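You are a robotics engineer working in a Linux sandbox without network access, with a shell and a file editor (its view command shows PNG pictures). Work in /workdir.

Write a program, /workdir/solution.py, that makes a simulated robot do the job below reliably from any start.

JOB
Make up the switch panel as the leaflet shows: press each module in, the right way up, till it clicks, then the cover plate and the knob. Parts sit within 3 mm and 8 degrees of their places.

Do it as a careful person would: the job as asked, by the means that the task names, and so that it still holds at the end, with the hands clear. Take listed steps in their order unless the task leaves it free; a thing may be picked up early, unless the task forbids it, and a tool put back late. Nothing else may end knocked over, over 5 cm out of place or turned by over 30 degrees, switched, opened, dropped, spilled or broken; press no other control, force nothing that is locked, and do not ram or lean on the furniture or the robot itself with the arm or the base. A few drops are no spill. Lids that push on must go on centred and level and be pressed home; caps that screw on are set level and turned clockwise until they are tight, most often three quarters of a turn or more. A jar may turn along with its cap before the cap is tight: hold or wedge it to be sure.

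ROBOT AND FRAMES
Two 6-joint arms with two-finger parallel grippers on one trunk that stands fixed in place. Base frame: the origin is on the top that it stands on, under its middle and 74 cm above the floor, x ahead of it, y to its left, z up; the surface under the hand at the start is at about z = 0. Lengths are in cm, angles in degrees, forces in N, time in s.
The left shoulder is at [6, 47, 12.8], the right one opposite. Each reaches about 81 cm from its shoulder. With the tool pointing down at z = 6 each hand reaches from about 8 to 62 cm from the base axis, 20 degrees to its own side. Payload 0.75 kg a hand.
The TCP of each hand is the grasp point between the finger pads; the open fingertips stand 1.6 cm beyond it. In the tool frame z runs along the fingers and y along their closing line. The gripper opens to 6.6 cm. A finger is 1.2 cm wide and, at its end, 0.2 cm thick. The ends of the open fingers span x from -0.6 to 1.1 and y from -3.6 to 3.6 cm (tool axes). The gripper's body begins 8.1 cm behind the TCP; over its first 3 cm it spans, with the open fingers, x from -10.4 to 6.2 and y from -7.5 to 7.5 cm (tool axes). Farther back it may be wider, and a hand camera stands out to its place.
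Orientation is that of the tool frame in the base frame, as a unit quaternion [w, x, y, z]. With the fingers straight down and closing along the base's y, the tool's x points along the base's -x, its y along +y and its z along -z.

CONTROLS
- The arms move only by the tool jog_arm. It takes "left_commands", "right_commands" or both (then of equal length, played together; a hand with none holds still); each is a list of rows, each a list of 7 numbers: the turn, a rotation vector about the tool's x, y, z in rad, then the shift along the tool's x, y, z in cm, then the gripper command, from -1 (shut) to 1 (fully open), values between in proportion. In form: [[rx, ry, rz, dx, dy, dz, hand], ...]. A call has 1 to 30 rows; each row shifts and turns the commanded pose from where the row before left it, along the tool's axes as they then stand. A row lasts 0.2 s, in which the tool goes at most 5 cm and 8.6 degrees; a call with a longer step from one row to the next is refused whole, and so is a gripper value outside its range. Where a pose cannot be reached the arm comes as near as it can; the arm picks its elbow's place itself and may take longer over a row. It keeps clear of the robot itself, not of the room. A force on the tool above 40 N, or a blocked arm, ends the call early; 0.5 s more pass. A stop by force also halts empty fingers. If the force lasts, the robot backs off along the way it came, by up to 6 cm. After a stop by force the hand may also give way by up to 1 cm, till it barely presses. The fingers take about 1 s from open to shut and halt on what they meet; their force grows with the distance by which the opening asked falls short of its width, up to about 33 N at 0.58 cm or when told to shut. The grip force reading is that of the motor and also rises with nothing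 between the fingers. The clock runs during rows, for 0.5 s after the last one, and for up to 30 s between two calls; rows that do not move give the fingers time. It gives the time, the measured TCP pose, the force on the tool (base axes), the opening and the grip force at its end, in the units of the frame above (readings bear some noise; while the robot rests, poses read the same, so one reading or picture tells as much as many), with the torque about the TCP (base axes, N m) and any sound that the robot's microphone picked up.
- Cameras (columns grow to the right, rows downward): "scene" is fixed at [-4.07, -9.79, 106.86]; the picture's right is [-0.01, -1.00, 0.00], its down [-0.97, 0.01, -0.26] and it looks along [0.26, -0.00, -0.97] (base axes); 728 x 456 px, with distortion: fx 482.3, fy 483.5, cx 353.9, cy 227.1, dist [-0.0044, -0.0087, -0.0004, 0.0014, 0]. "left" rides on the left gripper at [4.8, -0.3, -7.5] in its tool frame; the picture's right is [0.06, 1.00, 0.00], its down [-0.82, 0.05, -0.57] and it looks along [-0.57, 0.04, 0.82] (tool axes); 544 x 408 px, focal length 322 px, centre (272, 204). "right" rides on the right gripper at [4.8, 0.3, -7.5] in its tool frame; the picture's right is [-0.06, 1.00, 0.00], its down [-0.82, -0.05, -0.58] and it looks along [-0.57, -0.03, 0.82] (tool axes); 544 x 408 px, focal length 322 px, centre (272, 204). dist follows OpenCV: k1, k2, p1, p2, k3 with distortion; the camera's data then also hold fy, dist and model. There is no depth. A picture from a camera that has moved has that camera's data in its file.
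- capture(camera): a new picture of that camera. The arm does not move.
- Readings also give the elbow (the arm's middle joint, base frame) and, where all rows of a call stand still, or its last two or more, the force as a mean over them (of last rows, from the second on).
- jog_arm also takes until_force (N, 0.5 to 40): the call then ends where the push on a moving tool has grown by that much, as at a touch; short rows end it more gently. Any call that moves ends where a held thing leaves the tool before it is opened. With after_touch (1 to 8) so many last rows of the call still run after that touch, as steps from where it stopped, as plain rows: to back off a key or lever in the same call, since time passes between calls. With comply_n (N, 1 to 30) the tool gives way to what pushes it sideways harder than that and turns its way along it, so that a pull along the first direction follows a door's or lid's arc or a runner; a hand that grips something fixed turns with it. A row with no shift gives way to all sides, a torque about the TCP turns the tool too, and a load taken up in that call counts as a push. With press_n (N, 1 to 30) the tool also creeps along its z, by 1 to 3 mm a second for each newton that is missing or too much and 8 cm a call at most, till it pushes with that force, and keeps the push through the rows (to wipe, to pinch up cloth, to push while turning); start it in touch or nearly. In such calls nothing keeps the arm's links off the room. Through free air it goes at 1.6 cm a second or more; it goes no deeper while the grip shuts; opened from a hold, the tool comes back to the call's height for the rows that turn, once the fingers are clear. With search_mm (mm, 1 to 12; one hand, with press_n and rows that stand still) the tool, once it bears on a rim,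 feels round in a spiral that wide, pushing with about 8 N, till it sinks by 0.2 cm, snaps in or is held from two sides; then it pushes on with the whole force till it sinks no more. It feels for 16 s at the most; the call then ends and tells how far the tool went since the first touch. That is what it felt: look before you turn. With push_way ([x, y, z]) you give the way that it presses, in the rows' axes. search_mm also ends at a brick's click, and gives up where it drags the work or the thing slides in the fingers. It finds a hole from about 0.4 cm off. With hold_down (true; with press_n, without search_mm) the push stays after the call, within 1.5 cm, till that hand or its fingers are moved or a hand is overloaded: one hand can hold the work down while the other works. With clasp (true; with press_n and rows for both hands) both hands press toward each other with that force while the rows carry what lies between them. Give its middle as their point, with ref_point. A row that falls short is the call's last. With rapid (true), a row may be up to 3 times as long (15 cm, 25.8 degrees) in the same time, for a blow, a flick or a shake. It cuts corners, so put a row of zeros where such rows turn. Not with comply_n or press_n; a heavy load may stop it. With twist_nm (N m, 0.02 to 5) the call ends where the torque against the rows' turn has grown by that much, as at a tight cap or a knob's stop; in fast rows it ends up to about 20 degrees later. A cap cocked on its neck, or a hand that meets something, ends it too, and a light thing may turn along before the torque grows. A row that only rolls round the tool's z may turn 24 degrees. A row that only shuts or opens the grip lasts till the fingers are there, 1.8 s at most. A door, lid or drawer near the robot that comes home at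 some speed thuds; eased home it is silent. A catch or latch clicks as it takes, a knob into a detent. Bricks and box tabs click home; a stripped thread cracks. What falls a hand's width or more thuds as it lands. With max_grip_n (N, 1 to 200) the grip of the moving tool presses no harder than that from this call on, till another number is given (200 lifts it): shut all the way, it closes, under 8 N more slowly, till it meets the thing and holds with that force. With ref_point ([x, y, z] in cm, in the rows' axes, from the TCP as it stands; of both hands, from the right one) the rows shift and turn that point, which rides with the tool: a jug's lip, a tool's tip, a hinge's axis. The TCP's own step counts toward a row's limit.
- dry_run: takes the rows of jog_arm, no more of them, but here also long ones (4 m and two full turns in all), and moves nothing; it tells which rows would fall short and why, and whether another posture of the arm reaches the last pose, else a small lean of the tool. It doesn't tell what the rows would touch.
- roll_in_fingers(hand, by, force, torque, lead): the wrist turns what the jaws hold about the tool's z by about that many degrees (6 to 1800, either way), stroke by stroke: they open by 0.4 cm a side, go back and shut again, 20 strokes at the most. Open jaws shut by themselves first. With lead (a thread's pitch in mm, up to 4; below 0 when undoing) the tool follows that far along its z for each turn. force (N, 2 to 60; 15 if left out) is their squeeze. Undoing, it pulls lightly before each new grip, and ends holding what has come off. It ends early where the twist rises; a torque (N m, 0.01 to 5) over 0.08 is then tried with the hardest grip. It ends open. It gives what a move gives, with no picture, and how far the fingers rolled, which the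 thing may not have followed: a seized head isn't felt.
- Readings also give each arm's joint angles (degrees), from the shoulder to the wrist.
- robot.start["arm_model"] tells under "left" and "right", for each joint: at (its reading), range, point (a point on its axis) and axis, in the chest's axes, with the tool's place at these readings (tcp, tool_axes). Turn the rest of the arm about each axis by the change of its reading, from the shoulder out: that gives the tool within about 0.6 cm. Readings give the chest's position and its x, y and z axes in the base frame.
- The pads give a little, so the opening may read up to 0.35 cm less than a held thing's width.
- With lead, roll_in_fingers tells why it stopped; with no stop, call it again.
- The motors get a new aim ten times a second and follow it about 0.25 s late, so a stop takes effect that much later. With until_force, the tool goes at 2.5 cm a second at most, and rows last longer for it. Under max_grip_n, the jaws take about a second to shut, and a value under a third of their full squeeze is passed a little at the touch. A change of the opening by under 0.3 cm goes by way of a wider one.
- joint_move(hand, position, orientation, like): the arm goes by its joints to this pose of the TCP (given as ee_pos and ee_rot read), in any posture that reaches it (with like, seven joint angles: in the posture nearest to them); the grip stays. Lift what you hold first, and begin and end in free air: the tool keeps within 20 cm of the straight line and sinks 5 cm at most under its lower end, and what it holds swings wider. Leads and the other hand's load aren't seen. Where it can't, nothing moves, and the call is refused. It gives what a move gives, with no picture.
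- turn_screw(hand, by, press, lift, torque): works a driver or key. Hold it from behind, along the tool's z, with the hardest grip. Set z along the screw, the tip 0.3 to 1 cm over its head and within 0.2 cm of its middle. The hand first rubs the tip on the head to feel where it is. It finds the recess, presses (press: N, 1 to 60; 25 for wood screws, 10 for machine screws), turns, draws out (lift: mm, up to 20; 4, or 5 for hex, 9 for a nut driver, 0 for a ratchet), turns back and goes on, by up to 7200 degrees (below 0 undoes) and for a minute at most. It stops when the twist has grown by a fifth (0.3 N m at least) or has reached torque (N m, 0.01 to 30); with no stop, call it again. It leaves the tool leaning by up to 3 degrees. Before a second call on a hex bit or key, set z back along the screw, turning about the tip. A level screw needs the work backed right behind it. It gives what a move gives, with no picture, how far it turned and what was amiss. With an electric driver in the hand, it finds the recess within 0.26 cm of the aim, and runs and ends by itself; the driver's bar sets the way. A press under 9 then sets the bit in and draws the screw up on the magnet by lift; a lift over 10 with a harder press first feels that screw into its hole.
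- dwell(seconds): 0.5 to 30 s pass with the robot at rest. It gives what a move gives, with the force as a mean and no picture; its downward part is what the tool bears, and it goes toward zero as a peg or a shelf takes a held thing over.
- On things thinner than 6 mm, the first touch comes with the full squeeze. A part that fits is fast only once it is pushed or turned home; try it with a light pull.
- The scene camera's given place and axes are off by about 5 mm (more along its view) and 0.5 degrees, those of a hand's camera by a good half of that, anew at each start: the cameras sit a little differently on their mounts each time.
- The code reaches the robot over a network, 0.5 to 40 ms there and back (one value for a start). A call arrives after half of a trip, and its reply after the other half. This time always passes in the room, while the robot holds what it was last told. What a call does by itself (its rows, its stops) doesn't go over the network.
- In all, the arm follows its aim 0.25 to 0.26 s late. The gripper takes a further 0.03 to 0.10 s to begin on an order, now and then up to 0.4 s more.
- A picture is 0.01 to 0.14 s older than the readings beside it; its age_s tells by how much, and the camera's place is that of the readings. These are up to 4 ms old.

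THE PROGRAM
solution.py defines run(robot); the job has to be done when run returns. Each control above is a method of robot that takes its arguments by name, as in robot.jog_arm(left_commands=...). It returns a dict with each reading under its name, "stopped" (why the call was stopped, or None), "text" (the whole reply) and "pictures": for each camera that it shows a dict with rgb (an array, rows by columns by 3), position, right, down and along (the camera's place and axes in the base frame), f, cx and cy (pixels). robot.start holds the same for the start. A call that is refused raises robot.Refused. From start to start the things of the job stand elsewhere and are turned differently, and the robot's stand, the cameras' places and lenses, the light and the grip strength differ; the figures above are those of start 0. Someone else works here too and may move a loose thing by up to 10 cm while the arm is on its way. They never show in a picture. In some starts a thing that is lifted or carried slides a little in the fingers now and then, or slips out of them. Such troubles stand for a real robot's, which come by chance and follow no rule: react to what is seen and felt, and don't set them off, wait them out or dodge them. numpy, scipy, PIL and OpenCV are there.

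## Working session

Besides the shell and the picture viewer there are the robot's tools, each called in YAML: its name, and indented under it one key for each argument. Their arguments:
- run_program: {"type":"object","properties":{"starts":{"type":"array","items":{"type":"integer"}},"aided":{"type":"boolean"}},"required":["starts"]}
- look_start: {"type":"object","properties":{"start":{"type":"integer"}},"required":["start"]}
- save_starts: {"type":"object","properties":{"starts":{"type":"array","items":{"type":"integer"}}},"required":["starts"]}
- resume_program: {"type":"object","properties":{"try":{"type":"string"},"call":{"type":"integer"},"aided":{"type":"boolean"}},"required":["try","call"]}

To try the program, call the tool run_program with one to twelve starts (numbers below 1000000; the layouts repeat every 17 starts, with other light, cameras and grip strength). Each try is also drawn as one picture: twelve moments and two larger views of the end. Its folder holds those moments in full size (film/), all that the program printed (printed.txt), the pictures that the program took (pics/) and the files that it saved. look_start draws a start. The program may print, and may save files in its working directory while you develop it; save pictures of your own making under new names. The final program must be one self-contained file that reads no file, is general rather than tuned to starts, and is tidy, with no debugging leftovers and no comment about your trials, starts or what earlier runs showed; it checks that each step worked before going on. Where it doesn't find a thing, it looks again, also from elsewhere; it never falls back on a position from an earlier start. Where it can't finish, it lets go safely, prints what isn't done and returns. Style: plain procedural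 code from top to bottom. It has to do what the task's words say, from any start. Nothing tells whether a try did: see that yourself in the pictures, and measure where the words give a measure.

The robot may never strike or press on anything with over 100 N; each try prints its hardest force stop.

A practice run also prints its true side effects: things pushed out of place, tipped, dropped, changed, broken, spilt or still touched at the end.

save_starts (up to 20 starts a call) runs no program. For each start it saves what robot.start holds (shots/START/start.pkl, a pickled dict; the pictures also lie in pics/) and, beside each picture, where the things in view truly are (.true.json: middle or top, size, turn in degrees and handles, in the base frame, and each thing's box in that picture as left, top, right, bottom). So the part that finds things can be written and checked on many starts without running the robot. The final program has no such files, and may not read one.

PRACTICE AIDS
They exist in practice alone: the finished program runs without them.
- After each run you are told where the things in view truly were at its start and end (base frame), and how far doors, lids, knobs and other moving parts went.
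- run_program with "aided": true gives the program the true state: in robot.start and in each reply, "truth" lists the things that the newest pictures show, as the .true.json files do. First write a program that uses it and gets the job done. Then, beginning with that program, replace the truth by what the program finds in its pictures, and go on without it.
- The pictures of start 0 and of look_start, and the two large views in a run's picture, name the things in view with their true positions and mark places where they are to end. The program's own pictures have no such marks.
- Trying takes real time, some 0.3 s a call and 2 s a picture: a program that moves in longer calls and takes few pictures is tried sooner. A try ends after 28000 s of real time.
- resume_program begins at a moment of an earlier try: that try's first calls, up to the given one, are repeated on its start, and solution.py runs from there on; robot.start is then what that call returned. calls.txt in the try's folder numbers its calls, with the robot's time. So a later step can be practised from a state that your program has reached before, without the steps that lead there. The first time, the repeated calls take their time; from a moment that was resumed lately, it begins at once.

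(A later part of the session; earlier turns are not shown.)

run_program:
  starts: [34,35,36,37,38,40,41,43,44,11,15,50]
  aided: true

```text
start 34: the program ran to its end; ended at 979 s after 591 calls; force stops 0; side effects: none; picture: runs/024_start34/film.png
truly, at the start (base frame, cm): plain rocker module middle [12.8, 6.0, 1.7], turned -96.0 degrees; plain rocker module middle [5.5, -19.1, 1.7], turned -83.0 degrees; plain rocker module middle [24.2, 26.2, 1.7], turned -166.0 degrees; plain rocker module middle [30.8, 24.4, 1.7], turned 125.0 degrees; red-lit rocker module middle [15.8, -27.8, 1.8], turned -141.0 degrees; blank module middle [0.8, 13.6, 1.5], turned 61.0 degrees; fan regulator module middle [41.1, 9.9, 2.1], turned 144.0 degrees; black charger module middle [37.9, 19.7, 1.5], turned -89.0 degrees; amber lamp module middle [9.8, -35.3, 1.7], turned -10.0 degrees; red-lit rocker module middle [21.4, 14.8, 1.8], turned 73.0 degrees; socket module middle [30.5, 13.8, 1.5], turned -171.0 degrees; red-lit rocker module middle [25.0, -41.9, 1.8], turned -85.0 degrees; socket module middle [37.9, 27.9, 1.5], turned 76.0 degrees; grey regulator knob middle [7.8, 22.0, 0.8], turned -98.0 degrees; white cover plate middle [36.8, -27.3, 2.0], turned -92.0 degrees; beech plate rest middle [36.8, -27.3, 0.8], turned -92.0 degrees
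truly, at the end (base frame, cm): plain rocker module middle [31.2, 0.6, 4.7], turned -90.0 degrees; plain rocker module middle [31.2, -1.6, 4.7], turned -90.0 degrees; plain rocker module middle [31.2, 2.9, 4.7], turned -90.0 degrees; plain rocker module middle [31.2, -3.9, 4.8], turned -90.0 degrees; red-lit rocker module middle [23.9, -1.6, 4.8], turned -90.0 degrees; blank module middle [31.2, -8.4, 4.5], turned 90.0 degrees; fan regulator module middle [31.1, -11.8, 5.1], turned -90.0 degrees; black charger module middle [23.9, 2.9, 4.5], turned -90.0 degrees; amber lamp module middle [23.9, 0.6, 4.8], turned -90.0 degrees; red-lit rocker module middle [23.9, -8.4, 4.8], turned -90.0 degrees; socket module middle [23.8, -11.8, 4.5], turned -90.0 degrees; red-lit rocker module middle [31.2, -6.1, 4.8], turned -90.0 degrees; socket module middle [23.8, -5.0, 4.5], turned -90.0 degrees; grey regulator knob middle [31.1, -11.8, 6.9], turned 78.0 degrees; white cover plate middle [27.5, -5.0, 5.6], turned -90.0 degrees; beech plate rest middle [36.8, -27.3, 0.8], turned -92.0 degrees
wall 947 cpu 58 sim 978 calls 591

start 35: the program ran to its end; ended at 1869 s after 1012 calls; force stops 0; side effects: none; picture: runs/024_start35/film.png
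truly, at the start (base frame, cm): plain rocker module middle [23.6, 8.8, 1.7], turned -90.0 degrees; plain rocker module middle [16.1, -32.9, 1.7], turned -180.0 degrees; plain rocker module middle [36.9, 31.0, 1.7], turned -165.0 degrees; plain rocker module middle [43.6, 20.3, 1.7], turned -51.0 degrees; red-lit rocker module middle [9.7, -20.4, 1.8], turned 165.0 degrees; blank module middle [23.3, 22.6, 1.5], turned 127.0 degrees; fan regulator module middle [45.0, 1.0, 2.1], turned 88.0 degrees; black charger module middle [33.4, 23.2, 1.5], turned -29.0 degrees; amber lamp module middle [10.5, -32.6, 1.7], turned 9.0 degrees; red-lit rocker module middle [10.1, 9.3, 1.8], turned -94.0 degrees; socket module middle [30.3, 12.9, 1.5], turned -73.0 degrees; red-lit rocker module middle [38.9, -50.3, 1.8], turned 134.0 degrees; socket module middle [44.0, 13.0, 1.5], turned 119.0 degrees; grey regulator knob middle [20.6, 34.3, 0.8], turned 5.0 degrees; white cover plate middle [38.7, -27.8, 2.0], turned -83.0 degrees; beech plate rest middle [38.7, -27.8, 0.8], turned -83.0 degrees
truly, at the end (base frame, cm): plain rocker module middle [31.2, 2.9, 4.7], turned -90.0 degrees; plain rocker module middle [31.2, -3.9, 4.7], turned -90.0 degrees; plain rocker module middle [31.2, 0.6, 4.7], turned -90.0 degrees; plain rocker module middle [31.2, -1.6, 4.8], turned -90.0 degrees; red-lit rocker module middle [23.9, -1.6, 4.8], turned -90.0 degrees; blank module middle [31.2, -8.4, 4.5], turned 90.0 degrees; fan regulator module middle [31.2, -11.7, 5.1], turned -90.0 degrees; black charger module middle [23.9, 2.9, 4.5], turned -90.0 degrees; amber lamp module middle [23.9, 0.7, 4.8], turned -90.0 degrees; red-lit rocker module middle [23.9, -8.4, 4.8], turned -90.0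 degrees; socket module middle [23.9, -5.0, 4.5], turned -90.0 degrees; red-lit rocker module middle [31.2, -6.1, 4.8], turned -90.0 degrees; socket module middle [23.9, -11.7, 4.5], turned -90.0 degrees; grey regulator knob middle [31.2, -11.7, 6.9], turned -116.0 degrees; white cover plate middle [27.5, -5.0, 5.6], turned 90.0 degrees; beech plate rest middle [38.7, -27.8, 0.8], turned -83.0 degrees
Not done: knob
wall 1610 cpu 103 sim 1869 calls 1012

start 36: the program ran to its end; ended at 954 s after 537 calls; force stops 0; side effects: none; picture: runs/024_start36/film.png
truly, at the start (base frame, cm): plain rocker module middle [29.6, 11.6, 1.7], turned 100.0 degrees; plain rocker module middle [18.3, -29.1, 1.7], turned -2.0 degrees; plain rocker module middle [43.1, 30.2, 1.7], turned -61.0 degrees; plain rocker module middle [47.2, 22.4, 1.7], turned 64.0 degrees; red-lit rocker module middle [15.5, -18.9, 1.8], turned 93.0 degrees; blank module middle [28.8, 29.1, 1.5], turned 110.0 degrees; fan regulator module middle [39.3, 19.7, 2.1], turned -145.0 degrees; black charger module middle [20.7, 21.0, 1.5], turned -106.0 degrees; amber lamp module middle [7.0, -31.3, 1.7], turned -104.0 degrees; red-lit rocker module middle [8.9, 12.7, 1.8], turned -169.0 degrees; socket module middle [38.8, 11.6, 1.5], turned -101.0 degrees; red-lit rocker module middle [22.6, -41.3, 1.8], turned -69.0 degrees; socket module middle [56.6, 22.8, 1.5], turned 129.0 degrees; grey regulator knob middle [29.1, 21.2, 0.8], turned 100.0 degrees; white cover plate middle [36.2, -33.1, 2.0], turned -100.0 degrees; beech plate rest middle [36.2, -33.1, 0.8], turned -100.0 degrees
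truly, at the end (base frame, cm): plain rocker module middle [31.2, -3.9, 4.7], turned -90.0 degrees; plain rocker module middle [31.2, -1.6, 4.7], turned -90.0 degrees; plain rocker module middle [31.2, 0.6, 4.7], turned -90.0 degrees; plain rocker module middle [31.2, 2.9, 4.8], turned -90.0 degrees; red-lit rocker module middle [31.2, -6.1, 4.8], turned -90.0 degrees; blank module middle [31.2, -8.4, 4.6], turned 90.0 degrees; fan regulator module middle [31.2, -11.8, 5.1], turned -90.0 degrees; black charger module middle [23.9, 2.9, 4.5], turned -90.0 degrees; amber lamp module middle [23.9, 0.6, 4.7], turned -90.0 degrees; red-lit rocker module middle [23.8, -1.6, 4.8], turned -90.0 degrees; socket module middle [23.8, -5.0, 4.5], turned -90.0 degrees; red-lit rocker module middle [23.9, -8.4, 4.8], turned -90.0 degrees; socket module middle [23.8, -11.7, 4.5], turned -89.0 degrees; grey regulator knob middle [29.1, 21.2, 0.8], turned 100.0 degrees; white cover plate middle [31.4, -9.5, 7.4], turned -91.0 degrees; beech plate rest middle [36.2, -33.1, 0.8], turned -100.0 degrees
Not done: cover, knob
wall 941 cpu 79 sim 954 calls 537

start 37: the program ran to its end; ended at 1043 s after 636 calls; force stops 0; side effects: none; picture: runs/024_start37/film.png
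truly, at the start (base frame, cm): plain rocker module middle [11.7, 18.4, 1.7], turned 100.0 degrees; plain rocker module middle [14.6, -16.4, 1.7], turned 141.0 degrees; plain rocker module middle [32.0, 43.6, 1.7], turned -99.0 degrees; plain rocker module middle [40.0, 30.2, 1.7], turned -90.0 degrees; red-lit rocker module middle [12.6, -4.6, 1.8], turned 33.0 degrees; blank module middle [24.0, 37.0, 1.5], turned 117.0 degrees; fan regulator module middle [43.7, 22.0, 2.1], turned -87.0 degrees; black charger module middle [29.9, 30.4, 1.5], turned -96.0 degrees; amber lamp module middle [16.5, -24.9, 1.7], turned -40.0 degrees; red-lit rocker module middle [17.2, 25.0, 1.8], turned -159.0 degrees; socket module middle [36.5, 23.1, 1.5], turned -87.0 degrees; red-lit rocker module middle [15.5, -31.8, 1.8], turned 44.0 degrees; socket module middle [41.1, 39.6, 1.5], turned -136.0 degrees; grey regulator knob middle [17.6, 32.3, 0.8], turned -48.0 degrees; white cover plate middle [35.1, -25.9, 2.0], turned -100.0 degrees; beech plate rest middle [35.1, -25.9, 0.8], turned -100.0 degrees
truly, at the end (base frame, cm): plain rocker module middle [31.2, 8.4, 4.7], turned -90.0 degrees; plain rocker module middle [31.2, 6.1, 4.7], turned -90.0 degrees; plain rocker module middle [31.2, 12.9, 4.7], turned -90.0 degrees; plain rocker module middle [31.2, 10.6, 4.7], turned -90.0 degrees; red-lit rocker module middle [23.9, 8.4, 4.8], turned -90.0 degrees; blank module middle [31.2, 1.6, 4.5], turned 90.0 degrees; fan regulator module middle [31.1, -1.7, 5.1], turned -90.0 degrees; black charger module middle [23.9, 12.9, 4.5], turned -90.0 degrees; amber lamp module middle [23.9, 10.6, 4.7], turned -90.0 degrees; red-lit rocker module middle [31.2, 3.9, 4.8], turned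 -90.0 degrees; socket module middle [23.8, 5.0, 4.5], turned -90.0 degrees; red-lit rocker module middle [23.9, 1.6, 4.8], turned -90.0 degrees; socket module middle [23.8, -1.8, 4.5], turned -91.0 degrees; grey regulator knob middle [31.1, -1.7, 6.9], turned 9.0 degrees; white cover plate middle [27.5, 5.0, 5.6], turned -90.0 degrees; beech plate rest middle [35.1, -25.9, 0.8], turned -100.0 degrees
wall 959 cpu 43 sim 1043 calls 636

start 38: the program ran to its end; ended at 1844 s after 975 calls; force stops 0; side effects: none; picture: runs/024_start38/film.png
truly, at the start (base frame, cm): plain rocker module middle [17.4, 8.0, 1.7], turned 1.0 degrees; plain rocker module middle [24.3, -25.3, 1.7], turned 111.0 degrees; plain rocker module middle [32.6, 24.7, 1.7], turned 92.0 degrees; plain rocker module middle [39.5, 16.2, 1.7], turned 83.0 degrees; red-lit rocker module middle [11.7, -20.6, 1.8], turned -166.0 degrees; blank module middle [22.9, 32.2, 1.5], turned 18.0 degrees; fan regulator module middle [42.6, 5.9, 2.1], turned 106.0 degrees; black charger module middle [21.9, 21.0, 1.5], turned -97.0 degrees; amber lamp module middle [19.0, -40.7, 1.7], turned -141.0 degrees; red-lit rocker module middle [6.7, 10.8, 1.8], turned 65.0 degrees; socket module middle [31.2, 13.8, 1.5], turned -96.0 degrees; red-lit rocker module middle [28.5, -49.8, 1.8], turned 25.0 degrees; socket module middle [42.0, 26.1, 1.5], turned 158.0 degrees; grey regulator knob middle [29.7, 29.2, 0.8], turned 107.0 degrees; white cover plate middle [37.6, -33.4, 2.0], turned -88.0 degrees; leaflet middle [60.3, -7.1, 13.3], turned -95.0 degrees
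truly, at the end (base frame, cm): plain rocker module middle [31.2, -1.6, 4.8], turned -90.0 degrees; plain rocker module middle [31.2, 0.6, 4.7], turned -90.0 degrees; plain rocker module middle [31.2, -3.9, 4.8], turned -90.0 degrees; plain rocker module middle [31.2, 2.9, 4.8], turned -90.0 degrees; red-lit rocker module middle [31.2, -6.1, 4.8], turned -90.0 degrees; blank module middle [31.1, -8.4, 4.5], turned -90.0 degrees; fan regulator module middle [31.2, -11.7, 5.1], turned -90.0 degrees; black charger module middle [23.9, 2.9, 4.5], turned -90.0 degrees; amber lamp module middle [23.9, 0.6, 4.7], turned -90.0 degrees; red-lit rocker module middle [23.9, -8.4, 4.8], turned -90.0 degrees; socket module middle [23.9, -5.0, 4.5], turned -90.0 degrees; red-lit rocker module middle [23.9, -1.6, 4.8], turned -90.0 degrees; socket module middle [23.9, -11.7, 4.5], turned -90.0 degrees; grey regulator knob middle [31.2, -11.7, 6.9], turned -8.0 degrees; white cover plate middle [27.5, -5.0, 5.6], turned 90.0 degrees; beech plate rest middle [37.6, -33.4, 0.8], turned -88.0 degrees
Not done: knob
wall 1557 cpu 96 sim 1844 calls 975

start 40: the program ran to its end; ended at 1161 s after 754 calls; force stops 0; side effects: none; picture: runs/024_start40/film.png
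truly, at the start (base frame, cm): plain rocker module middle [12.0, -7.4, 1.7], turned 130.0 degrees; plain rocker module middle [11.6, -26.0, 1.7], turned -158.0 degrees; plain rocker module middle [28.7, 13.7, 1.7], turned 91.0 degrees; plain rocker module middle [41.4, 7.6, 1.7], turned 160.0 degrees; red-lit rocker module middle [17.2, -29.5, 1.8], turned -28.0 degrees; blank module middle [16.1, 7.8, 1.5], turned -148.0 degrees; fan regulator module middle [41.6, -5.0, 2.1], turned 156.0 degrees; black charger module middle [23.8, 8.5, 1.5], turned 58.0 degrees; amber lamp module middle [18.9, -36.3, 1.7], turned -25.0 degrees; red-lit rocker module middle [13.9, 1.5, 1.8], turned -115.0 degrees; socket module middle [31.6, 5.1, 1.5], turned -93.0 degrees; red-lit rocker module middle [19.4, -57.0, 1.8], turned 48.0 degrees; socket module middle [53.3, 7.5, 1.5], turned 71.0 degrees; grey regulator knob middle [26.6, 26.7, 0.8], turned 115.0 degrees; white cover plate middle [35.5, -46.7, 2.0], turned -88.0 degrees; leaflet middle [56.5, -19.0, 13.3], turned -89.0 degrees
truly, at the end (base frame, cm): plain rocker module middle [31.2, -7.1, 4.7], turned -90.0 degrees; plain rocker module middle [31.2, -13.9, 4.7], turned -90.0 degrees; plain rocker module middle [31.2, -9.4, 4.7], turned -90.0 degrees; plain rocker module middle [31.2, -11.6, 4.7], turned -90.0 degrees; red-lit rocker module middle [23.9, -11.6, 4.8], turned -90.0 degrees; blank module middle [31.2, -18.4, 4.5], turned -90.0 degrees; fan regulator module middle [31.2, -21.7, 5.1], turned -90.0 degrees; black charger module middle [23.9, -7.1, 4.5], turned -90.0 degrees; amber lamp module middle [23.9, -9.4, 4.7], turned 90.0 degrees; red-lit rocker module middle [31.2, -16.1, 4.8], turned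 -90.0 degrees; socket module middle [23.9, -15.0, 4.5], turned -90.0 degrees; red-lit rocker module middle [23.9, -18.4, 4.8], turned -90.0 degrees; socket module middle [23.9, -21.7, 4.5], turned -90.0 degrees; grey regulator knob middle [31.2, -21.7, 6.9], turned -116.0 degrees; white cover plate middle [27.5, -15.0, 5.6], turned 90.0 degrees; beech plate rest middle [35.5, -46.7, 0.8], turned -88.0 degrees
wall 1058 cpu 52 sim 1161 calls 754

start 41: the program ran to its end; ended at 1076 s after 628 calls; force stops 0; side effects: none; picture: runs/024_start41/film.png
truly, at the start (base frame, cm): plain rocker module middle [12.9, 0.8, 1.7], turned 22.0 degrees; plain rocker module middle [4.6, -27.6, 1.7], turned -43.0 degrees; plain rocker module middle [28.6, 25.1, 1.7], turned 47.0 degrees; plain rocker module middle [48.0, 16.9, 1.7], turned -79.0 degrees; red-lit rocker module middle [14.8, -28.0, 1.8], turned -41.0 degrees; blank module middle [28.9, 14.2, 1.5], turned -127.0 degrees; fan regulator module middle [38.4, 5.9, 2.1], turned 176.0 degrees; black charger module middle [35.4, 18.4, 1.5], turned 69.0 degrees; red-lit rocker module middle [18.3, 14.2, 1.8], turned -171.0 degrees; socket module middle [30.5, 8.0, 1.5], turned -94.0 degrees; red-lit rocker module middle [22.1, -52.3, 1.8], turned -85.0 degrees; socket module middle [37.7, 25.5, 1.5], turned 98.0 degrees; grey regulator knob middle [20.8, 24.8, 0.8], turned 110.0 degrees; white cover plate middle [34.8, -36.8, 2.0], turned -96.0 degrees; leaflet middle [58.2, -14.8, 13.3], turned -92.0 degrees; beech plate rest middle [34.8, -36.8, 0.8], turned -96.0 degrees
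truly, at the end (base frame, cm): plain rocker module middle [31.2, -4.4, 4.8], turned -90.0 degrees; plain rocker module middle [31.2, -2.1, 4.8], turned -90.0 degrees; plain rocker module middle [31.2, -8.8, 4.8], turned -90.0 degrees; plain rocker module middle [31.2, -6.6, 4.8], turned -90.0 degrees; red-lit rocker module middle [31.2, -11.1, 4.8], turned -90.0 degrees; blank module middle [31.2, -13.4, 4.5], turned 90.0 degrees; fan regulator module middle [31.1, -16.8, 5.1], turned -90.0 degrees; black charger module middle [23.9, -2.1, 4.5], turned -90.0 degrees; amber lamp module middle [23.9, -4.4, 4.7], turned 90.0 degrees; red-lit rocker module middle [23.9, -6.6, 4.8], turned -90.0 degrees; socket module middle [23.9, -10.0, 4.5], turned -90.0 degrees; red-lit rocker module middle [23.9, -13.4, 4.8], turned -90.0 degrees; socket module middle [23.9, -16.8, 4.5], turned -90.0 degrees; grey regulator knob middle [31.1, -16.8, 6.9], turned -75.0 degrees; white cover plate middle [27.5, -10.0, 5.6], turned 90.0 degrees; beech plate rest middle [34.8, -36.8, 0.8], turned -96.0 degrees
wall 1006 cpu 44 sim 1076 calls 628

start 43: the program ran to its end; ended at 1274 s after 788 calls; force stops 1, the hardest at 43 N; side effects: none; picture: runs/024_start43/film.png
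truly, at the start (base frame, cm): plain rocker module middle [11.9, 5.3, 1.7], turned 150.0 degrees; plain rocker module middle [8.1, -20.3, 1.7], turned 7.0 degrees; plain rocker module middle [27.8, 30.3, 1.7], turned -168.0 degrees; plain rocker module middle [53.8, 15.9, 1.7], turned -137.0 degrees; red-lit rocker module middle [6.5, -11.3, 1.8], turned -86.0 degrees; blank module middle [17.9, 21.0, 1.5], turned -177.0 degrees; fan regulator module middle [37.4, 16.6, 2.1], turned 80.0 degrees; black charger module middle [25.0, 21.4, 1.5], turned -109.0 degrees; amber lamp module middle [23.3, -36.8, 1.7], turned -75.0 degrees; red-lit rocker module middle [13.4, 13.0, 1.8], turned 70.0 degrees; socket module middle [26.0, 12.4, 1.5], turned -103.0 degrees; red-lit rocker module middle [10.0, -33.4, 1.8], turned -6.0 degrees; socket module middle [38.5, 30.5, 1.5], turned 94.0 degrees; grey regulator knob middle [30.6, 37.3, 0.8], turned -80.0 degrees; white cover plate middle [37.7, -33.6, 2.0], turned -87.0 degrees; leaflet middle [60.5, -12.7, 13.3], turned -84.0 degrees
truly, at the end (base frame, cm): plain rocker module middle [31.2, 2.9, 4.7], turned -90.0 degrees; plain rocker module middle [31.2, 0.6, 4.7], turned -90.0 degrees; plain rocker module middle [31.2, -1.6, 4.7], turned -90.0 degrees; plain rocker module middle [31.2, -3.9, 4.7], turned -90.0 degrees; red-lit rocker module middle [31.2, -6.1, 4.8], turned -90.0 degrees; blank module middle [31.2, -8.4, 4.5], turned 90.0 degrees; fan regulator module middle [31.2, -11.7, 5.1], turned -90.0 degrees; black charger module middle [23.9, 2.9, 4.5], turned -90.0 degrees; amber lamp module middle [23.9, 0.6, 4.7], turned -90.0 degrees; red-lit rocker module middle [23.9, -1.6, 4.8], turned -90.0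 degrees; socket module middle [23.9, -5.0, 4.5], turned -90.0 degrees; red-lit rocker module middle [23.9, -8.4, 4.8], turned -90.0 degrees; socket module middle [23.9, -11.7, 4.5], turned -90.0 degrees; grey regulator knob middle [31.2, -11.7, 6.9], turned 146.0 degrees; white cover plate middle [27.5, -5.0, 5.6], turned 90.0 degrees; beech plate rest middle [37.7, -33.6, 0.8], turned -87.0 degrees
wall 1170 cpu 57 sim 1274 calls 788

start 44: the program ran to its end; ended at 1973 s after 1141 calls; force stops 0; side effects: none; picture: runs/024_start44/film.png
truly, at the start (base frame, cm): plain rocker module middle [11.8, 0.2, 1.7], turned -75.0 degrees; plain rocker module middle [15.7, -21.3, 1.7], turned 136.0 degrees; plain rocker module middle [26.3, 35.4, 1.7], turned -143.0 degrees; plain rocker module middle [29.4, 25.9, 1.7], turned -105.0 degrees; red-lit rocker module middle [23.2, -19.9, 1.8], turned -41.0 degrees; blank module middle [4.8, 15.8, 1.5], turned -135.0 degrees; fan regulator module middle [41.5, 6.6, 2.1], turned -94.0 degrees; black charger module middle [35.6, 22.2, 1.5], turned -156.0 degrees; amber lamp module middle [11.5, -28.1, 1.7], turned -88.0 degrees; red-lit rocker module middle [13.0, 18.3, 1.8], turned -133.0 degrees; socket module middle [29.5, 13.1, 1.5], turned -91.0 degrees; red-lit rocker module middle [6.7, -35.2, 1.8], turned -111.0 degrees; socket module middle [42.3, 27.1, 1.5], turned 129.0 degrees; grey regulator knob middle [11.1, 25.0, 0.8], turned -112.0 degrees; white cover plate middle [34.4, -36.5, 2.0], turned -85.0 degrees; beech plate rest middle [34.4, -36.5, 0.8], turned -85.0 degrees
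truly, at the end (base frame, cm): plain rocker module middle [31.2, -1.6, 4.8], turned -90.0 degrees; plain rocker module middle [31.2, 0.6, 4.8], turned -90.0 degrees; plain rocker module middle [31.2, 2.9, 4.8], turned -90.0 degrees; plain rocker module middle [31.2, -3.9, 4.8], turned -90.0 degrees; red-lit rocker module middle [31.2, -6.1, 4.8], turned -90.0 degrees; blank module middle [31.2, -8.4, 4.5], turned -90.0 degrees; fan regulator module middle [31.2, -11.7, 5.1], turned -90.0 degrees; black charger module middle [23.9, 2.9, 4.5], turned -90.0 degrees; amber lamp module middle [23.9, 0.7, 4.8], turned -90.0 degrees; red-lit rocker module middle [23.9, -1.6, 4.8], turned -90.0 degrees; socket module middle [23.9, -5.0, 4.5], turned -90.0 degrees; red-lit rocker module middle [23.9, -8.4, 4.8], turned -90.0 degrees; socket module middle [23.9, -11.8, 4.5], turned -90.0 degrees; grey regulator knob middle [31.2, -11.7, 6.9], turned -48.0 degrees; white cover plate middle [27.5, -5.0, 5.6], turned 90.0 degrees; beech plate rest middle [34.4, -36.5, 0.8], turned -85.0 degrees
Not done: knob
wall 1686 cpu 116 sim 1973 calls 1141

start 11: the program ran to its end; ended at 902 s after 549 calls; force stops 0; side effects: none; picture: runs/024_start11/film.png
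truly, at the start (base frame, cm): plain rocker module middle [12.9, 21.2, 1.7], turned -103.0 degrees; plain rocker module middle [23.1, -13.7, 1.7], turned 125.0 degrees; plain rocker module middle [35.2, 40.4, 1.7], turned -174.0 degrees; plain rocker module middle [47.1, 31.2, 1.7], turned 112.0 degrees; red-lit rocker module middle [7.9, -4.7, 1.8], turned 11.0 degrees; blank module middle [24.9, 33.0, 1.5], turned -60.0 degrees; fan regulator module middle [41.7, 23.8, 2.1], turned -78.0 degrees; black charger module middle [20.7, 22.8, 1.5], turned -73.0 degrees; amber lamp module middle [9.5, -26.2, 1.7], turned -94.0 degrees; red-lit rocker module middle [11.7, 27.4, 1.8], turned 66.0 degrees; socket module middle [33.7, 20.3, 1.5], turned -168.0 degrees; red-lit rocker module middle [23.7, -34.6, 1.8], turned 37.0 degrees; socket module middle [45.8, 40.6, 1.5], turned -79.0 degrees; grey regulator knob middle [23.1, 39.4, 0.8], turned 154.0 degrees; white cover plate middle [36.6, -18.8, 2.0], turned -93.0 degrees; beech plate rest middle [36.6, -18.8, 0.8], turned -93.0 degrees
truly, at the end (base frame, cm): plain rocker module middle [31.2, 12.9, 4.7], turned -90.0 degrees; plain rocker module middle [31.2, 6.1, 4.9], turned -90.0 degrees; plain rocker module middle [31.2, 10.6, 4.7], turned -90.0 degrees; plain rocker module middle [31.2, 8.4, 4.8], turned -90.0 degrees; red-lit rocker module middle [23.9, 8.4, 4.8], turned -90.0 degrees; blank module middle [31.2, 1.6, 4.5], turned -90.0 degrees; fan regulator module middle [31.1, -1.7, 5.1], turned -90.0 degrees; black charger module middle [23.9, 12.9, 4.5], turned -90.0 degrees; amber lamp module middle [23.9, 10.6, 4.7], turned -90.0 degrees; red-lit rocker module middle [31.2, 3.9, 4.8], turned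 -90.0 degrees; socket module middle [23.8, -1.8, 4.5], turned -90.0 degrees; red-lit rocker module middle [23.9, 1.6, 4.8], turned -90.0 degrees; socket module middle [23.8, 5.0, 4.5], turned -90.0 degrees; grey regulator knob middle [31.1, -1.7, 6.9], turned -176.0 degrees; white cover plate middle [27.5, 5.0, 5.6], turned -90.0 degrees; beech plate rest middle [36.6, -18.8, 0.8], turned -93.0 degrees
wall 853 cpu 41 sim 902 calls 549

start 15: the program ran to its end; ended at 1777 s after 9748 calls; force stops 0; side effects: none; picture: runs/024_start15/film.png
truly, at the start (base frame, cm): plain rocker module middle [12.2, 21.7, 1.7], turned -60.0 degrees; plain rocker module middle [9.8, -20.3, 1.7], turned -20.0 degrees; plain rocker module middle [27.7, 43.3, 1.7], turned 76.0 degrees; plain rocker module middle [28.3, 35.8, 1.7], turned -106.0 degrees; red-lit rocker module middle [23.7, -10.5, 1.8], turned -38.0 degrees; blank module middle [23.8, 29.6, 1.5], turned -66.0 degrees; fan regulator module middle [40.5, 23.3, 2.1], turned -27.0 degrees; black charger module middle [31.6, 31.0, 1.5], turned -89.0 degrees; amber lamp module middle [20.7, -19.9, 1.7], turned 159.0 degrees; red-lit rocker module middle [24.8, 24.1, 1.8], turned 59.0 degrees; socket module middle [32.9, 23.6, 1.5], turned -128.0 degrees; red-lit rocker module middle [18.6, -38.4, 1.8], turned 119.0 degrees; socket module middle [47.1, 32.9, 1.5], turned 130.0 degrees; grey regulator knob middle [9.6, 35.8, 0.8], turned 5.0 degrees; white cover plate middle [35.8, -27.6, 2.0], turned -87.0 degrees; beech plate rest middle [35.8, -27.6, 0.8], turned -87.0 degrees
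truly, at the end (base frame, cm): plain rocker module middle [31.2, 8.4, 4.7], turned -90.0 degrees; plain rocker module middle [31.2, 6.1, 4.7], turned -90.0 degrees; plain rocker module middle [31.2, 10.6, 4.7], turned -90.0 degrees; plain rocker module middle [31.2, 12.9, 4.7], turned -90.0 degrees; red-lit rocker module middle [23.9, 8.4, 4.8], turned -90.0 degrees; blank module middle [31.2, 1.6, 4.5], turned -90.0 degrees; fan regulator module middle [31.1, -1.8, 5.1], turned -90.0 degrees; black charger module middle [23.9, 12.9, 4.5], turned -90.0 degrees; amber lamp module middle [23.9, 10.6, 4.7], turned -90.0 degrees; red-lit rocker module middle [31.2, 3.9, 4.8], turned -90.0 degrees; socket module middle [23.8, 5.0, 4.5], turned -90.0 degrees; red-lit rocker module middle [23.9, 1.6, 4.8], turned -90.0 degrees; socket module middle [23.8, -1.8, 4.5], turned -90.0 degrees; grey regulator knob middle [9.6, 35.8, 0.8], turned 5.0 degrees; white cover plate middle [27.5, 5.0, 5.6], turned -90.0 degrees; beech plate rest middle [35.8, -27.6, 0.8], turned -87.0 degrees
Not done: knob
wall 2864 cpu 220 sim 1777 calls 9748

start 50: the program ran to its end; ended at 983 s after 621 calls; force stops 0; side effects: none; picture: runs/024_start50/film.png
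truly, at the start (base frame, cm): plain rocker module middle [6.2, 9.2, 1.7], turned 44.0 degrees; plain rocker module middle [16.7, 22.5, 1.7], turned -57.0 degrees; plain rocker module middle [41.4, 10.1, 1.7], turned -121.0 degrees; red-lit rocker module middle [8.0, -18.5, 1.8], turned 23.0 degrees; blank module middle [23.0, 31.3, 1.5], turned 62.0 degrees; fan regulator module middle [42.6, -6.2, 2.1], turned -76.0 degrees; black charger module middle [42.7, 20.6, 1.5], turned 14.0 degrees; amber lamp module middle [5.4, -33.3, 1.7], turned 67.0 degrees; red-lit rocker module middle [27.3, 21.3, 1.8], turned 16.0 degrees; socket module middle [26.8, 12.1, 1.5], turned 8.0 degrees; red-lit rocker module middle [20.6, -45.4, 1.8], turned 63.0 degrees; socket module middle [33.9, 32.5, 1.5], turned 78.0 degrees; grey regulator knob middle [11.7, 34.3, 0.8], turned 39.0 degrees; white cover plate middle [37.9, -33.9, 2.0], turned -101.0 degrees; leaflet middle [62.3, -2.8, 13.3], turned -90.0 degrees; beech plate rest middle [37.9, -33.9, 0.8], turned -101.0 degrees
truly, at the end (base frame, cm): plain rocker module middle [31.2, -3.9, 4.8], turned -90.0 degrees; plain rocker module middle [31.2, -1.6, 4.7], turned -90.0 degrees; plain rocker module middle [31.2, 0.6, 4.7], turned -90.0 degrees; plain rocker module middle [31.2, 2.9, 4.8], turned -90.0 degrees; red-lit rocker module middle [31.2, -6.1, 4.8], turned -90.0 degrees; blank module middle [31.2, -8.4, 4.6], turned 90.0 degrees; fan regulator module middle [31.1, -11.8, 5.1], turned -90.0 degrees; black charger module middle [23.9, 2.9, 4.5], turned -90.0 degrees; amber lamp module middle [23.9, 0.6, 4.7], turned 90.0 degrees; red-lit rocker module middle [23.9, -1.6, 4.8], turned -90.0 degrees; socket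 module middle [23.9, -5.0, 4.5], turned -90.0 degrees; red-lit rocker module middle [23.9, -8.3, 4.9], turned -90.0 degrees; socket module middle [23.8, -11.8, 4.5], turned -90.0 degrees; grey regulator knob middle [31.2, -11.8, 6.9], turned 68.0 degrees; white cover plate middle [27.5, -5.0, 5.6], turned -90.0 degrees; beech plate rest middle [37.9, -33.9, 0.8], turned -101.0 degrees
wall 938 cpu 48 sim 983 calls 621
```

```bash
cd /workdir; for s in 35 38 44; do echo == $s; awk '/STEP knob/{f=1} f' runs/024_start$s/trace.txt | grep -v "LOOK FURTHER" | head -32 | tail -18 | cut -c1-150; done; echo == 36; awk '/STEP cover/{f=1} f' runs/024_start36/trace.txt | head -30 | cut -c1-170
```

```text
== 35
 546  859.8 plan knob 8.21 left held 2.36 [  6.45 -23.73  29.48  -0.18  -0.08   2.19] [ 30.85 -11.86   6.77] 0
 549  865.0 held 0.78 0.82 [-0.03  0.16  0.    0.02  0.    0.01]
 549  865.0 panel 0.88 [-0.05 -0.03 -0.2   0.03 -0.14 -0.08]
 549  865.0 miss [ 0.65  0.49  0.4  -0.32  0.65  3.62]
 554  873.2 held 0.76 0.83 [-0.02  0.16 -0.01  0.02  0.    0.  ]
 554  873.2 panel 0.88 [ 0.09 -0.09 -0.15  0.   -0.1  -0.08]
 554  873.2 miss [ 0.06  0.37  0.27  0.01 -0.05 -0.03]
 556  875.7 held 0.75 0.82 [-0.05  0.16 -0.    0.02  0.    0.01]
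 556  875.7 panel 0.88 [ 0.08 -0.08 -0.12  0.02 -0.11 -0.07]
 556  875.7 lowered [0.2  0.07 1.24 0.19 0.07 1.23] [-0.16 -0.52  0.27]
 558  877.8 held 0.75 0.80 [-0.08  0.15  0.01  0.02  0.01  0.01]
 558  877.8 panel 0.86 [ 0.02 -0.05 -0.09  0.04 -0.1  -0.06]
 558  877.8 lowered [0.36 0.11 1.23 0.34 0.11 1.23] [-0.05 -0.87  0.15]
 560  879.9 held 0.80 0.80 [-0.06  0.15 -0.    0.02  0.01  0.01]
 560  879.9 panel 0.88 [ 0.12 -0.08 -0.14  0.05 -0.11 -0.06]
 560  879.9 lowered [0.48 0.15 1.24 0.45 0.15 1.24] [ 0.02 -1.21  0.3 ]
 560  879.9 plan knob 8.71 left held 2.36 [  6.42 -23.89  29.46  -0.17  -0.08   2.21] [ 30.85 -11.86   6.77] 11
 563  884.6 held 0.80 0.85 [-0.05  0.23 -0.    0.02  0.02  0.01]
== 38
 547  933.8 held 0.78 0.80 [-0.04  0.14 -0.02  0.02  0.    0.  ]
 547  933.8 panel 0.85 [-0.11  0.4  -0.3  -0.04 -0.09 -0.04]
 547  933.8 lowered [-0.06  0.03  0.96 -0.05  0.02  0.96] [0.35 0.47 0.51]
 549  935.6 held 0.76 0.79 [-0.    0.14 -0.02  0.02 -0.    0.  ]
 549  935.6 panel 0.88 [-0.06  0.36 -0.37 -0.03 -0.08 -0.04]
 549  935.6 lowered [-0.05  0.01  0.93 -0.04  0.    0.93] [0.24 0.54 0.49]
 551  937.3 held 0.67 0.75 [-0.01  0.13 -0.02  0.02 -0.01 -0.  ]
 551  937.3 panel 0.91 [-0.12  0.42 -0.35 -0.05 -0.11 -0.03]
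 551  937.3 lowered [-0.09 -0.02  0.63 -0.07 -0.02  0.63] [0.16 0.74 0.63]
 556  950.5 panel 0.97 [-0.03  0.3  -0.26 -0.01 -0.03 -0.03]
 556  950.5 lies 0.69 [ 1.87 -0.    0.    0.09 -0.03  0.55]
 560  956.8 extra jog_arm {'heard': 'snap'}
 560  956.8 press 8 [ 0.05  0.02 -0.48]
 564  960.6 panel 0.95 [-0.12  0.19 -0.19  0.   -0.05 -0.04]
 564  960.6 lies 0.64 [ 1.04 -0.08  0.    0.09 -0.04  0.36]
 568  967.0 press 8 [-0.01 -0.02 -0.26]
 569  968.9 press 14 [-0.01  0.   -0.26]
 570  970.8 press 20 [-0.01  0.01 -0.26]
== 44
 546  913.9 held 0.88 0.91 [-0.03  0.28 -0.    0.02  0.    0.  ]
 546  913.9 panel 0.86 [ 0.22  0.46 -0.34 -0.15  0.01 -0.17]
 546  913.9 miss [ 0.53  0.    0.79 -0.05 -0.    0.03]
 548  916.2 held 0.80 0.83 [-0.02  0.24  0.01  0.02  0.01  0.  ]
 548  916.2 panel 0.84 [-0.16  0.47 -0.46 -0.17  0.01 -0.19]
 548  916.2 lowered [0.07 0.03 0.76 0.05 0.   0.75] [ 0.88 -0.96  0.81]
 553  929.9 panel 0.93 [-0.11  0.21 -0.31  0.02 -0.04 -0.07]
 553  929.9 lies 0.72 [-2.   -1.51  0.   -0.08  0.08  0.58]
 557  936.2 extra jog_arm {'heard': 'snap'}
 557  936.2 press 8 [ 0.04 -0.02 -0.41]
 561  940.0 panel 0.90 [-0.1   0.2  -0.3   0.02 -0.03 -0.07]
 561  940.0 lies 0.75 [-2.09 -2.04  0.   -0.09  0.06  0.52]
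 565  946.7 press 8 [-0.01 -0.02 -0.34]
 566  948.6 press 14 [ 0.01  0.   -0.36]
 567  950.6 press 20 [ 0.01  0.01 -0.36]
 568  952.5 extra jog_arm {'heard': 'pop'}
 568  952.5 press 26 [ 0.07  0.08 -0.38]
 569  954.5 press 30 [ 0.07  0.09 -0.38]
== 36
 504  856.7 STEP cover
 504  856.7 plan cover 5.00 right [ 36.38 -33.09] 2.70 [  0.    -0.   180.    -0.28   0.     1.9 ] [27.65 -4.82  6.71] 0
 506  859.6 track cover 1.00 [ 0.28  0.01 -0.17 -0.02  0.15  0.02]
 508  861.7 track cover 1.00 [-0.15 -0.14 -0.07  0.03  0.    0.01]
 510  865.6 grasp [-0.08 -0.01 -0.04]
 511  866.6 width 2.59 2.70
 513  869.3 held 1.00 1.00 [-0.15  0.24  0.27  0.04  0.    0.  ]
 513  869.3 plan cover 5.02 right held 2.70 [  -0.37    0.24 -179.73   -0.39    0.      1.94] [27.65 -4.82  6.71] 0
 514  872.0 STOPPED jog_arm stopped in row 11 (right hand): the held thing left the tool; the commanded pose is now the measured one
 514  872.0 extra jog_arm {'stopped': 'stopped in row 11 (right hand): the held thing left the tool; the commanded pose is now the measured one'}
 514  872.0 DID NOT FOLLOW False [-5.01 -2.12  5.44  0.04 -1.17 -3.35]
 514  872.0 LOST cover 0.00 [30.21 -8.   11.78]
 519  881.3 cover 0.27 0.51 [  0.02  -0.02 -90.14  33.9  -10.     1.6 ]
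 519  881.3 parts [('knob', 29.0, 21.0), ('regulator', 39.0, -1.0)]
 519  881.3 LOOK FURTHER cover 0
 520  881.3 cover 0.27 0.51 [  0.02  -0.02 -90.15  33.9  -10.     1.6 ]
 520  881.3 parts [('knob', 29.0, 21.0), ('regulator', 39.0, -1.0)]
 520  881.3 LOOK FURTHER cover 45
 523  896.9 cover 0.28 0.50 [  0.02  -0.02 -90.14  33.9  -10.01   1.6 ]
 523  896.9 parts [('knob', 29.0, 21.0), ('regulator', 39.0, -1.0)]
 523  896.9 LOOK FURTHER cover -45
 526  909.5 cover 0.27 0.51 [  0.02  -0.02 -90.19  33.9  -10.01   1.6 ]
 526  909.5 parts [('knob', 29.0, 21.0), ('regulator', 39.0, -1.0), ('knob', 20.0, -64.0)]
 526  909.5 STEP cover
 526  909.5 LOOK FURTHER cover 0
 529  920.4 cover 0.27 0.51 [  0.01  -0.02 -90.14  33.91 -10.01   1.6 ]
 529  920.4 parts [('knob', 29.0, 21.0), ('knob', 20.0, -64.0), ('regulator', 39.0, -1.0)]
 529  920.4 LOOK FURTHER cover 45
 532  930.4 cover 0.28 0.50 [  0.02  -0.02 -90.14  33.9  -10.01   1.6 ]
 532  930.4 parts [('knob', 29.0, 21.0), ('knob', 20.0, -64.0), ('regulator', 39.0, -1.0), ('regulator', 28.0, -18.0)]
```

```bash
cd /workdir && echo == 43; grep -B14 -A14 STOPPED runs/024_start43/trace.txt | cut -c1-190; echo == 15; awk '/STEP knob/{f=1} f' runs/024_start15/trace.txt | head -6 | cut -c1-200;  awk '/STEP knob/{f=1} f' runs/024_start15/trace.txt | grep " dry " | awk '{$1="";$2="";print}' | cut -c1-140 | sed 's/[0-9.]\+/N/g' | sort | uniq -c | sort -rn | head; for s in 34 35 36 37 38 40 41 43 44 11 15 50; do echo $s $(grep -c LOST runs/024_start$s/trace.txt) $(grep -c SLID runs/024_start$s/trace.txt) $(grep -c pop runs/024_start$s/trace.txt) $(grep -c " plan " runs/024_start$s/trace.txt); done
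```

```text
== 43
 646 1050.8 panel 0.85 [-0.26  0.06 -0.47 -0.01  0.04  0.04]
 646 1050.8 lies 0.75 [ 1.3  -0.46  0.   -0.02 -0.01  0.21]
 651 1058.8 press 12 [-0.01  0.03 -0.1 ]
 652 1060.7 press 24 [ 0.01  0.04 -0.1 ]
 660 1072.3 press 12 [-0.03  0.08 -0.13]
 661 1074.2 press 24 [-0.01  0.09 -0.13]
 669 1086.3 press 12 [-0.07  0.02 -0.11]
 670 1088.2 press 24 [-0.05  0.03 -0.11]
 678 1100.1 press 12 [ 0.1   0.15 -0.1 ]
 679 1102.0 press 24 [ 0.12  0.16 -0.1 ]
 687 1113.8 press 12 [-0.06 -0.08 -0.1 ]
 688 1115.8 press 24 [-0.05 -0.07 -0.11]
 696 1127.6 press 12 [-0.04  0.03  0.05]
 697 1129.5 press 24 [-0.03  0.02  0.04]
 712 1154.1 STOPPED jog_arm stopped in row 3 (right hand): the force on the tool passed its limit at 43 N (the readings are from after the stop); the commanded pose is now the measured one
 712 1154.1 extra jog_arm {'stopped': 'stopped in row 3 (right hand): the force on the tool passed its limit at 43 N (the readings are from after the stop); the commanded pose is now the mea
 712 1154.1 DID NOT FOLLOW False [-0.18 -1.59 -0.82 -0.39  2.23  0.14]
 713 1156.0 extra jog_arm {'stops so far': '1, the hardest at 43 N'}
 714 1156.8 extra joint_move {'stops so far': '1, the hardest at 43 N'}
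 715 1159.0 extra jog_arm {'stops so far': '1, the hardest at 43 N'}
 716 1159.7 extra jog_arm {'stops so far': '1, the hardest at 43 N'}
 717 1161.0 extra jog_arm {'stops so far': '1, the hardest at 43 N'}
 718 1162.7 extra jog_arm {'stops so far': '1, the hardest at 43 N'}
 719 1164.9 extra jog_arm {'stops so far': '1, the hardest at 43 N'}
 720 1166.8 extra jog_arm {'stops so far': '1, the hardest at 43 N'}
 721 1168.7 extra jog_arm {'stops so far': '1, the hardest at 43 N'}
 722 1170.6 extra jog_arm {'stops so far': '1, the hardest at 43 N'}
 722 1170.6 press 12 [ 0.02  0.11 -0.05]
 723 1172.5 extra jog_arm {'stops so far': '1, the hardest at 43 N'}
== 15
 659 1074.0 STEP knob
 660 1074.0 dry left hand would fall short: row 5 (row 5: the arm would meet the robot's body; short by 1.5 cm and 0.0 degrees; no clear posture reaches the last pose
 661 1074.0 dry every row is in reach
 661 1074.0 plan knob 9.44 left [10.03 35.85] 2.36 [ 14.65  20.92 -68.92   0.24  -0.66   1.69] [31.47 -1.93  6.77] 11
 664 1083.4 track knob 0.94 [-0.04  0.    4.   -0.   -0.   -0.01]
 665 1083.4 dry every row is in reach
   6926   dry left hand would fall short: row N (row N: the arm would meet the robot's body; short by N cm and N degrees; no clear posture reach
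   1337   dry every row is in reach
    160   dry left hand would fall short: row N, N, N, N, N, N (row N: the arm would meet the robot's body; short by N cm and N degrees; no cle
     88   dry left hand would fall short: row N, N, N, N, N, N, N (row N: the arm would meet the robot's body; short by N cm and N degrees; no 
     70   dry left hand would fall short: row N, N (row N: the arm would meet the robot's body; short by N cm and N degrees; no clear posture r
     63   dry left hand would fall short: row N, N, N, N, N (row N: the arm would meet the robot's body; short by N cm and N degrees; no clear 
     61   dry left hand would fall short: row N, N, N, N (row N: the arm would meet the robot's body; short by N cm and N degrees; no clear pos
     48   dry left hand would fall short: row N, N, N (row N: the arm would meet the robot's body; short by N cm and N degrees; no clear postur
     31   dry left hand would fall short: row N, N, N, N, N, N, N (row N: the arm would meet the robot's body; short by N cm and N degrees; no c
     21   dry left hand would fall short: row N, N, N, N, N, N (row N: the arm would meet the robot's body; short by N cm and N degrees; no clea
34 1 1 0 37
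35 0 1 1 37
36 1 1 0 34
37 0 1 1 30
38 0 0 1 35
40 0 0 1 37
41 0 0 0 37
43 0 2 2 35
44 0 0 1 36
11 0 0 0 30
15 0 1 1 77
50 0 0 0 36
```

```bash
cd /workdir && for s in 35 38 44; do echo == $s; awk '/STEP knob/{f=1} f' runs/024_start$s/trace.txt | grep -E "lies|snap|pop|press|lowered" | head -42 | awk '{printf "%s ", $1; for(i=3;i<=NF;i++) printf "%s ", $i; print ""}' | sed "s/extra jog_arm //" | grep -vE "press (14|20|26)" | cut -c1-90; done; echo; for s in 34 37 40 41 43 11 50; do echo == $s $(awk '/STEP knob/{f=1} f' runs/024_start$s/trace.txt | grep -E "lies|snap|pop" | awk '{print $3,$4,$NF}'); done; for s in 34 35 36 37 38 40 41 43 44 15; do grep -E "pop|LOST" runs/024_start$s/trace.txt | cut -c1-80 | sed "s/^/$s /"; done
```

```text
== 35
556 lowered [0.2 0.07 1.24 0.19 0.07 1.23] [-0.16 -0.52 0.27] 
558 lowered [0.36 0.11 1.23 0.34 0.11 1.23] [-0.05 -0.87 0.15] 
560 lowered [0.48 0.15 1.24 0.45 0.15 1.24] [ 0.02 -1.21 0.3 ] 
567 lowered [-0.03 0.01 0.94 -0.02 0.02 0.94] [-0.24 0.39 0.43] 
569 lowered [-0.05 -0.01 0.57 -0.04 0. 0.57] [-0.56 0.55 0.42] 
574 lies 0.71 [ 1.53 0.2 0. 0.1 -0.06 0.58] 
578 {'heard': 'snap'} 
578 press 8 [ 0.04 0.08 -0.48] 
582 lies 0.73 [ 0.77 -0.47 0. 0.09 -0.07 0.39] 
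586 press 8 [ 0.13 0.07 -0.32] 
589 {'heard': 'pop'} 
590 press 30 [ 0.22 0.14 -0.35] 
591 press 30 [ 0.23 0.14 -0.35] 
595 lies 0.71 [ 1.49 1.7 0. 0.07 -0.07 0.58] 
599 press 8 [ 0.1 0.06 -0.52] 
603 press 30 [ 0.11 0.09 -0.55] 
604 press 30 [ 0.11 0.09 -0.55] 
608 lies 0.75 [ 0.48 -0.65 0. 0.03 -0.04 0.41] 
612 press 8 [-0.01 -0. -0.34] 
616 press 30 [ 0.01 0.03 -0.37] 
617 press 30 [ 0.01 0.03 -0.37] 
621 lies 0.72 [ 0.19 -1.33 0. 0.03 -0.03 0.34] 
878 press 12 [ 0.08 -0.23 -0.05] 
879 press 24 [ 0.11 -0.25 -0.08] 
887 press 12 [ 0.01 -0.11 -0.05] 
888 press 24 [ 0.02 -0.13 -0.06] 
896 press 12 [ 0.09 -0. -0.04] 
897 press 24 [ 0.11 -0.02 -0.05] 
905 press 12 [ 0.05 -0.04 -0.08] 
906 press 24 [ 0.06 -0.07 -0.09] 
914 press 12 [ 0. -0.07 0.04] 
915 press 24 [ 0.09 -0.31 0.05] 
923 press 12 [ 0.15 -0.12 0.23] 
== 38
547 lowered [-0.06 0.03 0.96 -0.05 0.02 0.96] [0.35 0.47 0.51] 
549 lowered [-0.05 0.01 0.93 -0.04 0. 0.93] [0.24 0.54 0.49] 
551 lowered [-0.09 -0.02 0.63 -0.07 -0.02 0.63] [0.16 0.74 0.63] 
556 lies 0.69 [ 1.87 -0. 0. 0.09 -0.03 0.55] 
560 {'heard': 'snap'} 
560 press 8 [ 0.05 0.02 -0.48] 
564 lies 0.64 [ 1.04 -0.08 0. 0.09 -0.04 0.36] 
568 press 8 [-0.01 -0.02 -0.26] 
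571 {'heard': 'pop'} 
572 press 30 [ 0.06 0.08 -0.3 ] 
573 press 30 [ 0.06 0.08 -0.3 ] 
577 lies 0.69 [ 1.21 0.44 0. 0.03 -0.01 0.34] 
581 press 8 [-0.05 -0.05 -0.25] 
585 press 30 [-0.05 -0.03 -0.27] 
586 press 30 [-0.05 -0.02 -0.27] 
590 lies 0.66 [ 1.54 0.91 0. 0.05 -0.02 0.41] 
594 press 8 [ 0.02 -0.03 -0.32] 
598 press 30 [ 0.02 0. -0.33] 
599 press 30 [ 0.02 0.01 -0.33] 
603 lies 0.67 [ 1.4 1.71 0. 0.07 -0.03 0.51] 
840 press 12 [ 0.13 -0.12 -0.04] 
841 press 24 [ 0.13 -0.14 -0.07] 
849 press 12 [ 0.02 -0.1 -0.05] 
850 press 24 [ 0.03 -0.12 -0.08] 
858 press 12 [ 0.05 -0.07 -0.07] 
859 press 24 [ 0.06 -0.09 -0.09] 
867 press 12 [ 0.07 -0.11 -0.06] 
868 press 24 [ 0.09 -0.14 -0.08] 
876 press 12 [ 0.07 -0.21 0.07] 
877 press 24 [ 0.19 -0.48 0.07] 
885 press 12 [ 0.13 -0.24 0.22] 
886 press 24 [ 0.32 -0.7 0.2 ] 
903 press 12 [0.14 0.22 1.61] 
== 44
548 lowered [0.07 0.03 0.76 0.05 0. 0.75] [ 0.88 -0.96 0.81] 
553 lies 0.72 [-2. -1.51 0. -0.08 0.08 0.58] 
557 {'heard': 'snap'} 
557 press 8 [ 0.04 -0.02 -0.41] 
561 lies 0.75 [-2.09 -2.04 0. -0.09 0.06 0.52] 
565 press 8 [-0.01 -0.02 -0.34] 
568 {'heard': 'pop'} 
569 press 30 [ 0.07 0.09 -0.38] 
570 press 30 [ 0.07 0.09 -0.38] 
574 lies 0.72 [-1.85 -1.53 0. -0.03 0.02 0.48] 
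579 press 8 [ 0.21 0.28 -0.33] 
583 press 30 [ 0.22 0.3 -0.35] 
584 press 30 [ 0.22 0.31 -0.35] 
588 lies 0.75 [-1.72 -1.19 0. -0.01 0.03 0.44] 
592 press 8 [-0.02 0.01 -0.3 ] 
596 press 30 [-0.02 0.05 -0.33] 
597 press 30 [-0.02 0.05 -0.33] 
601 lies 0.72 [-2.22 -2.25 0. -0.02 0.05 0.52] 
1000 press 12 [ 0.1 -0.15 -0.18] 
1001 press 24 [ 0.1 -0.17 -0.23] 
1009 press 12 [ 0.08 -0.26 -0.2 ] 
1010 press 24 [ 0.08 -0.3 -0.24] 
1018 press 12 [ 0.07 -0.15 -0.2 ] 
1019 press 24 [ 0.08 -0.19 -0.25] 
1028 press 12 [ 0.14 -0.31 -0.19] 
1029 press 24 [ 0.21 -0.58 -0.21] 
1037 press 12 [-0.02 -0.09 -0.21] 
1038 press 24 [ 0. -0.19 -0.24] 
1047 press 12 [0.12 0.02 0.03] 
1048 press 24 [ 0.14 0.02 -0.01] 
1064 press 12 [-0. 0.11 1.66] 
1065 press 24 [-0. 0.13 1.65] 
1077 press 12 [0.04 0.15 0.08] 

== 34 lies 0.69 0.22] extra jog_arm 'snap'} lies 0.70 0.12]
== 37 lies 0.83 0.25] extra jog_arm 'snap'} lies 0.81 0.13]
== 40 lies 0.64 ] extra jog_arm 'snap'} lies 0.74 0.15]
== 41 lies 0.71 0.37] extra jog_arm 'snap'} lies 0.75 0.21]
== 43 lies 0.69 0.58] extra jog_arm 'snap'} lies 0.69 ] extra jog_arm 'pop'} extra jog_arm 'pop'} lies 0.75 0.21] extra jog_arm N'}
== 11 lies 0.88 0.47] extra jog_arm 'snap'} lies 0.92 ]
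== 50 lies 0.84 0.15] extra jog_arm 'snap'} lies 0.84 0.07]
34  511  842.3 LOST cover 0.00 [ 36.97 -27.46  11.74]
35  589  927.7 extra jog_arm {'heard': 'pop'}
36  514  872.0 LOST cover 0.00 [30.21 -8.   11.78]
37  423  702.9 extra jog_arm {'heard': 'pop'}
38  571  972.7 extra jog_arm {'heard': 'pop'}
40  499  735.0 extra jog_arm {'heard': 'pop'}
43  639 1041.0 extra jog_arm {'heard': 'pop'}
43  641 1044.8 extra jog_arm {'heard': 'pop'}
44  568  952.5 extra jog_arm {'heard': 'pop'}
15  461  756.1 extra jog_arm {'heard': 'pop'}
```

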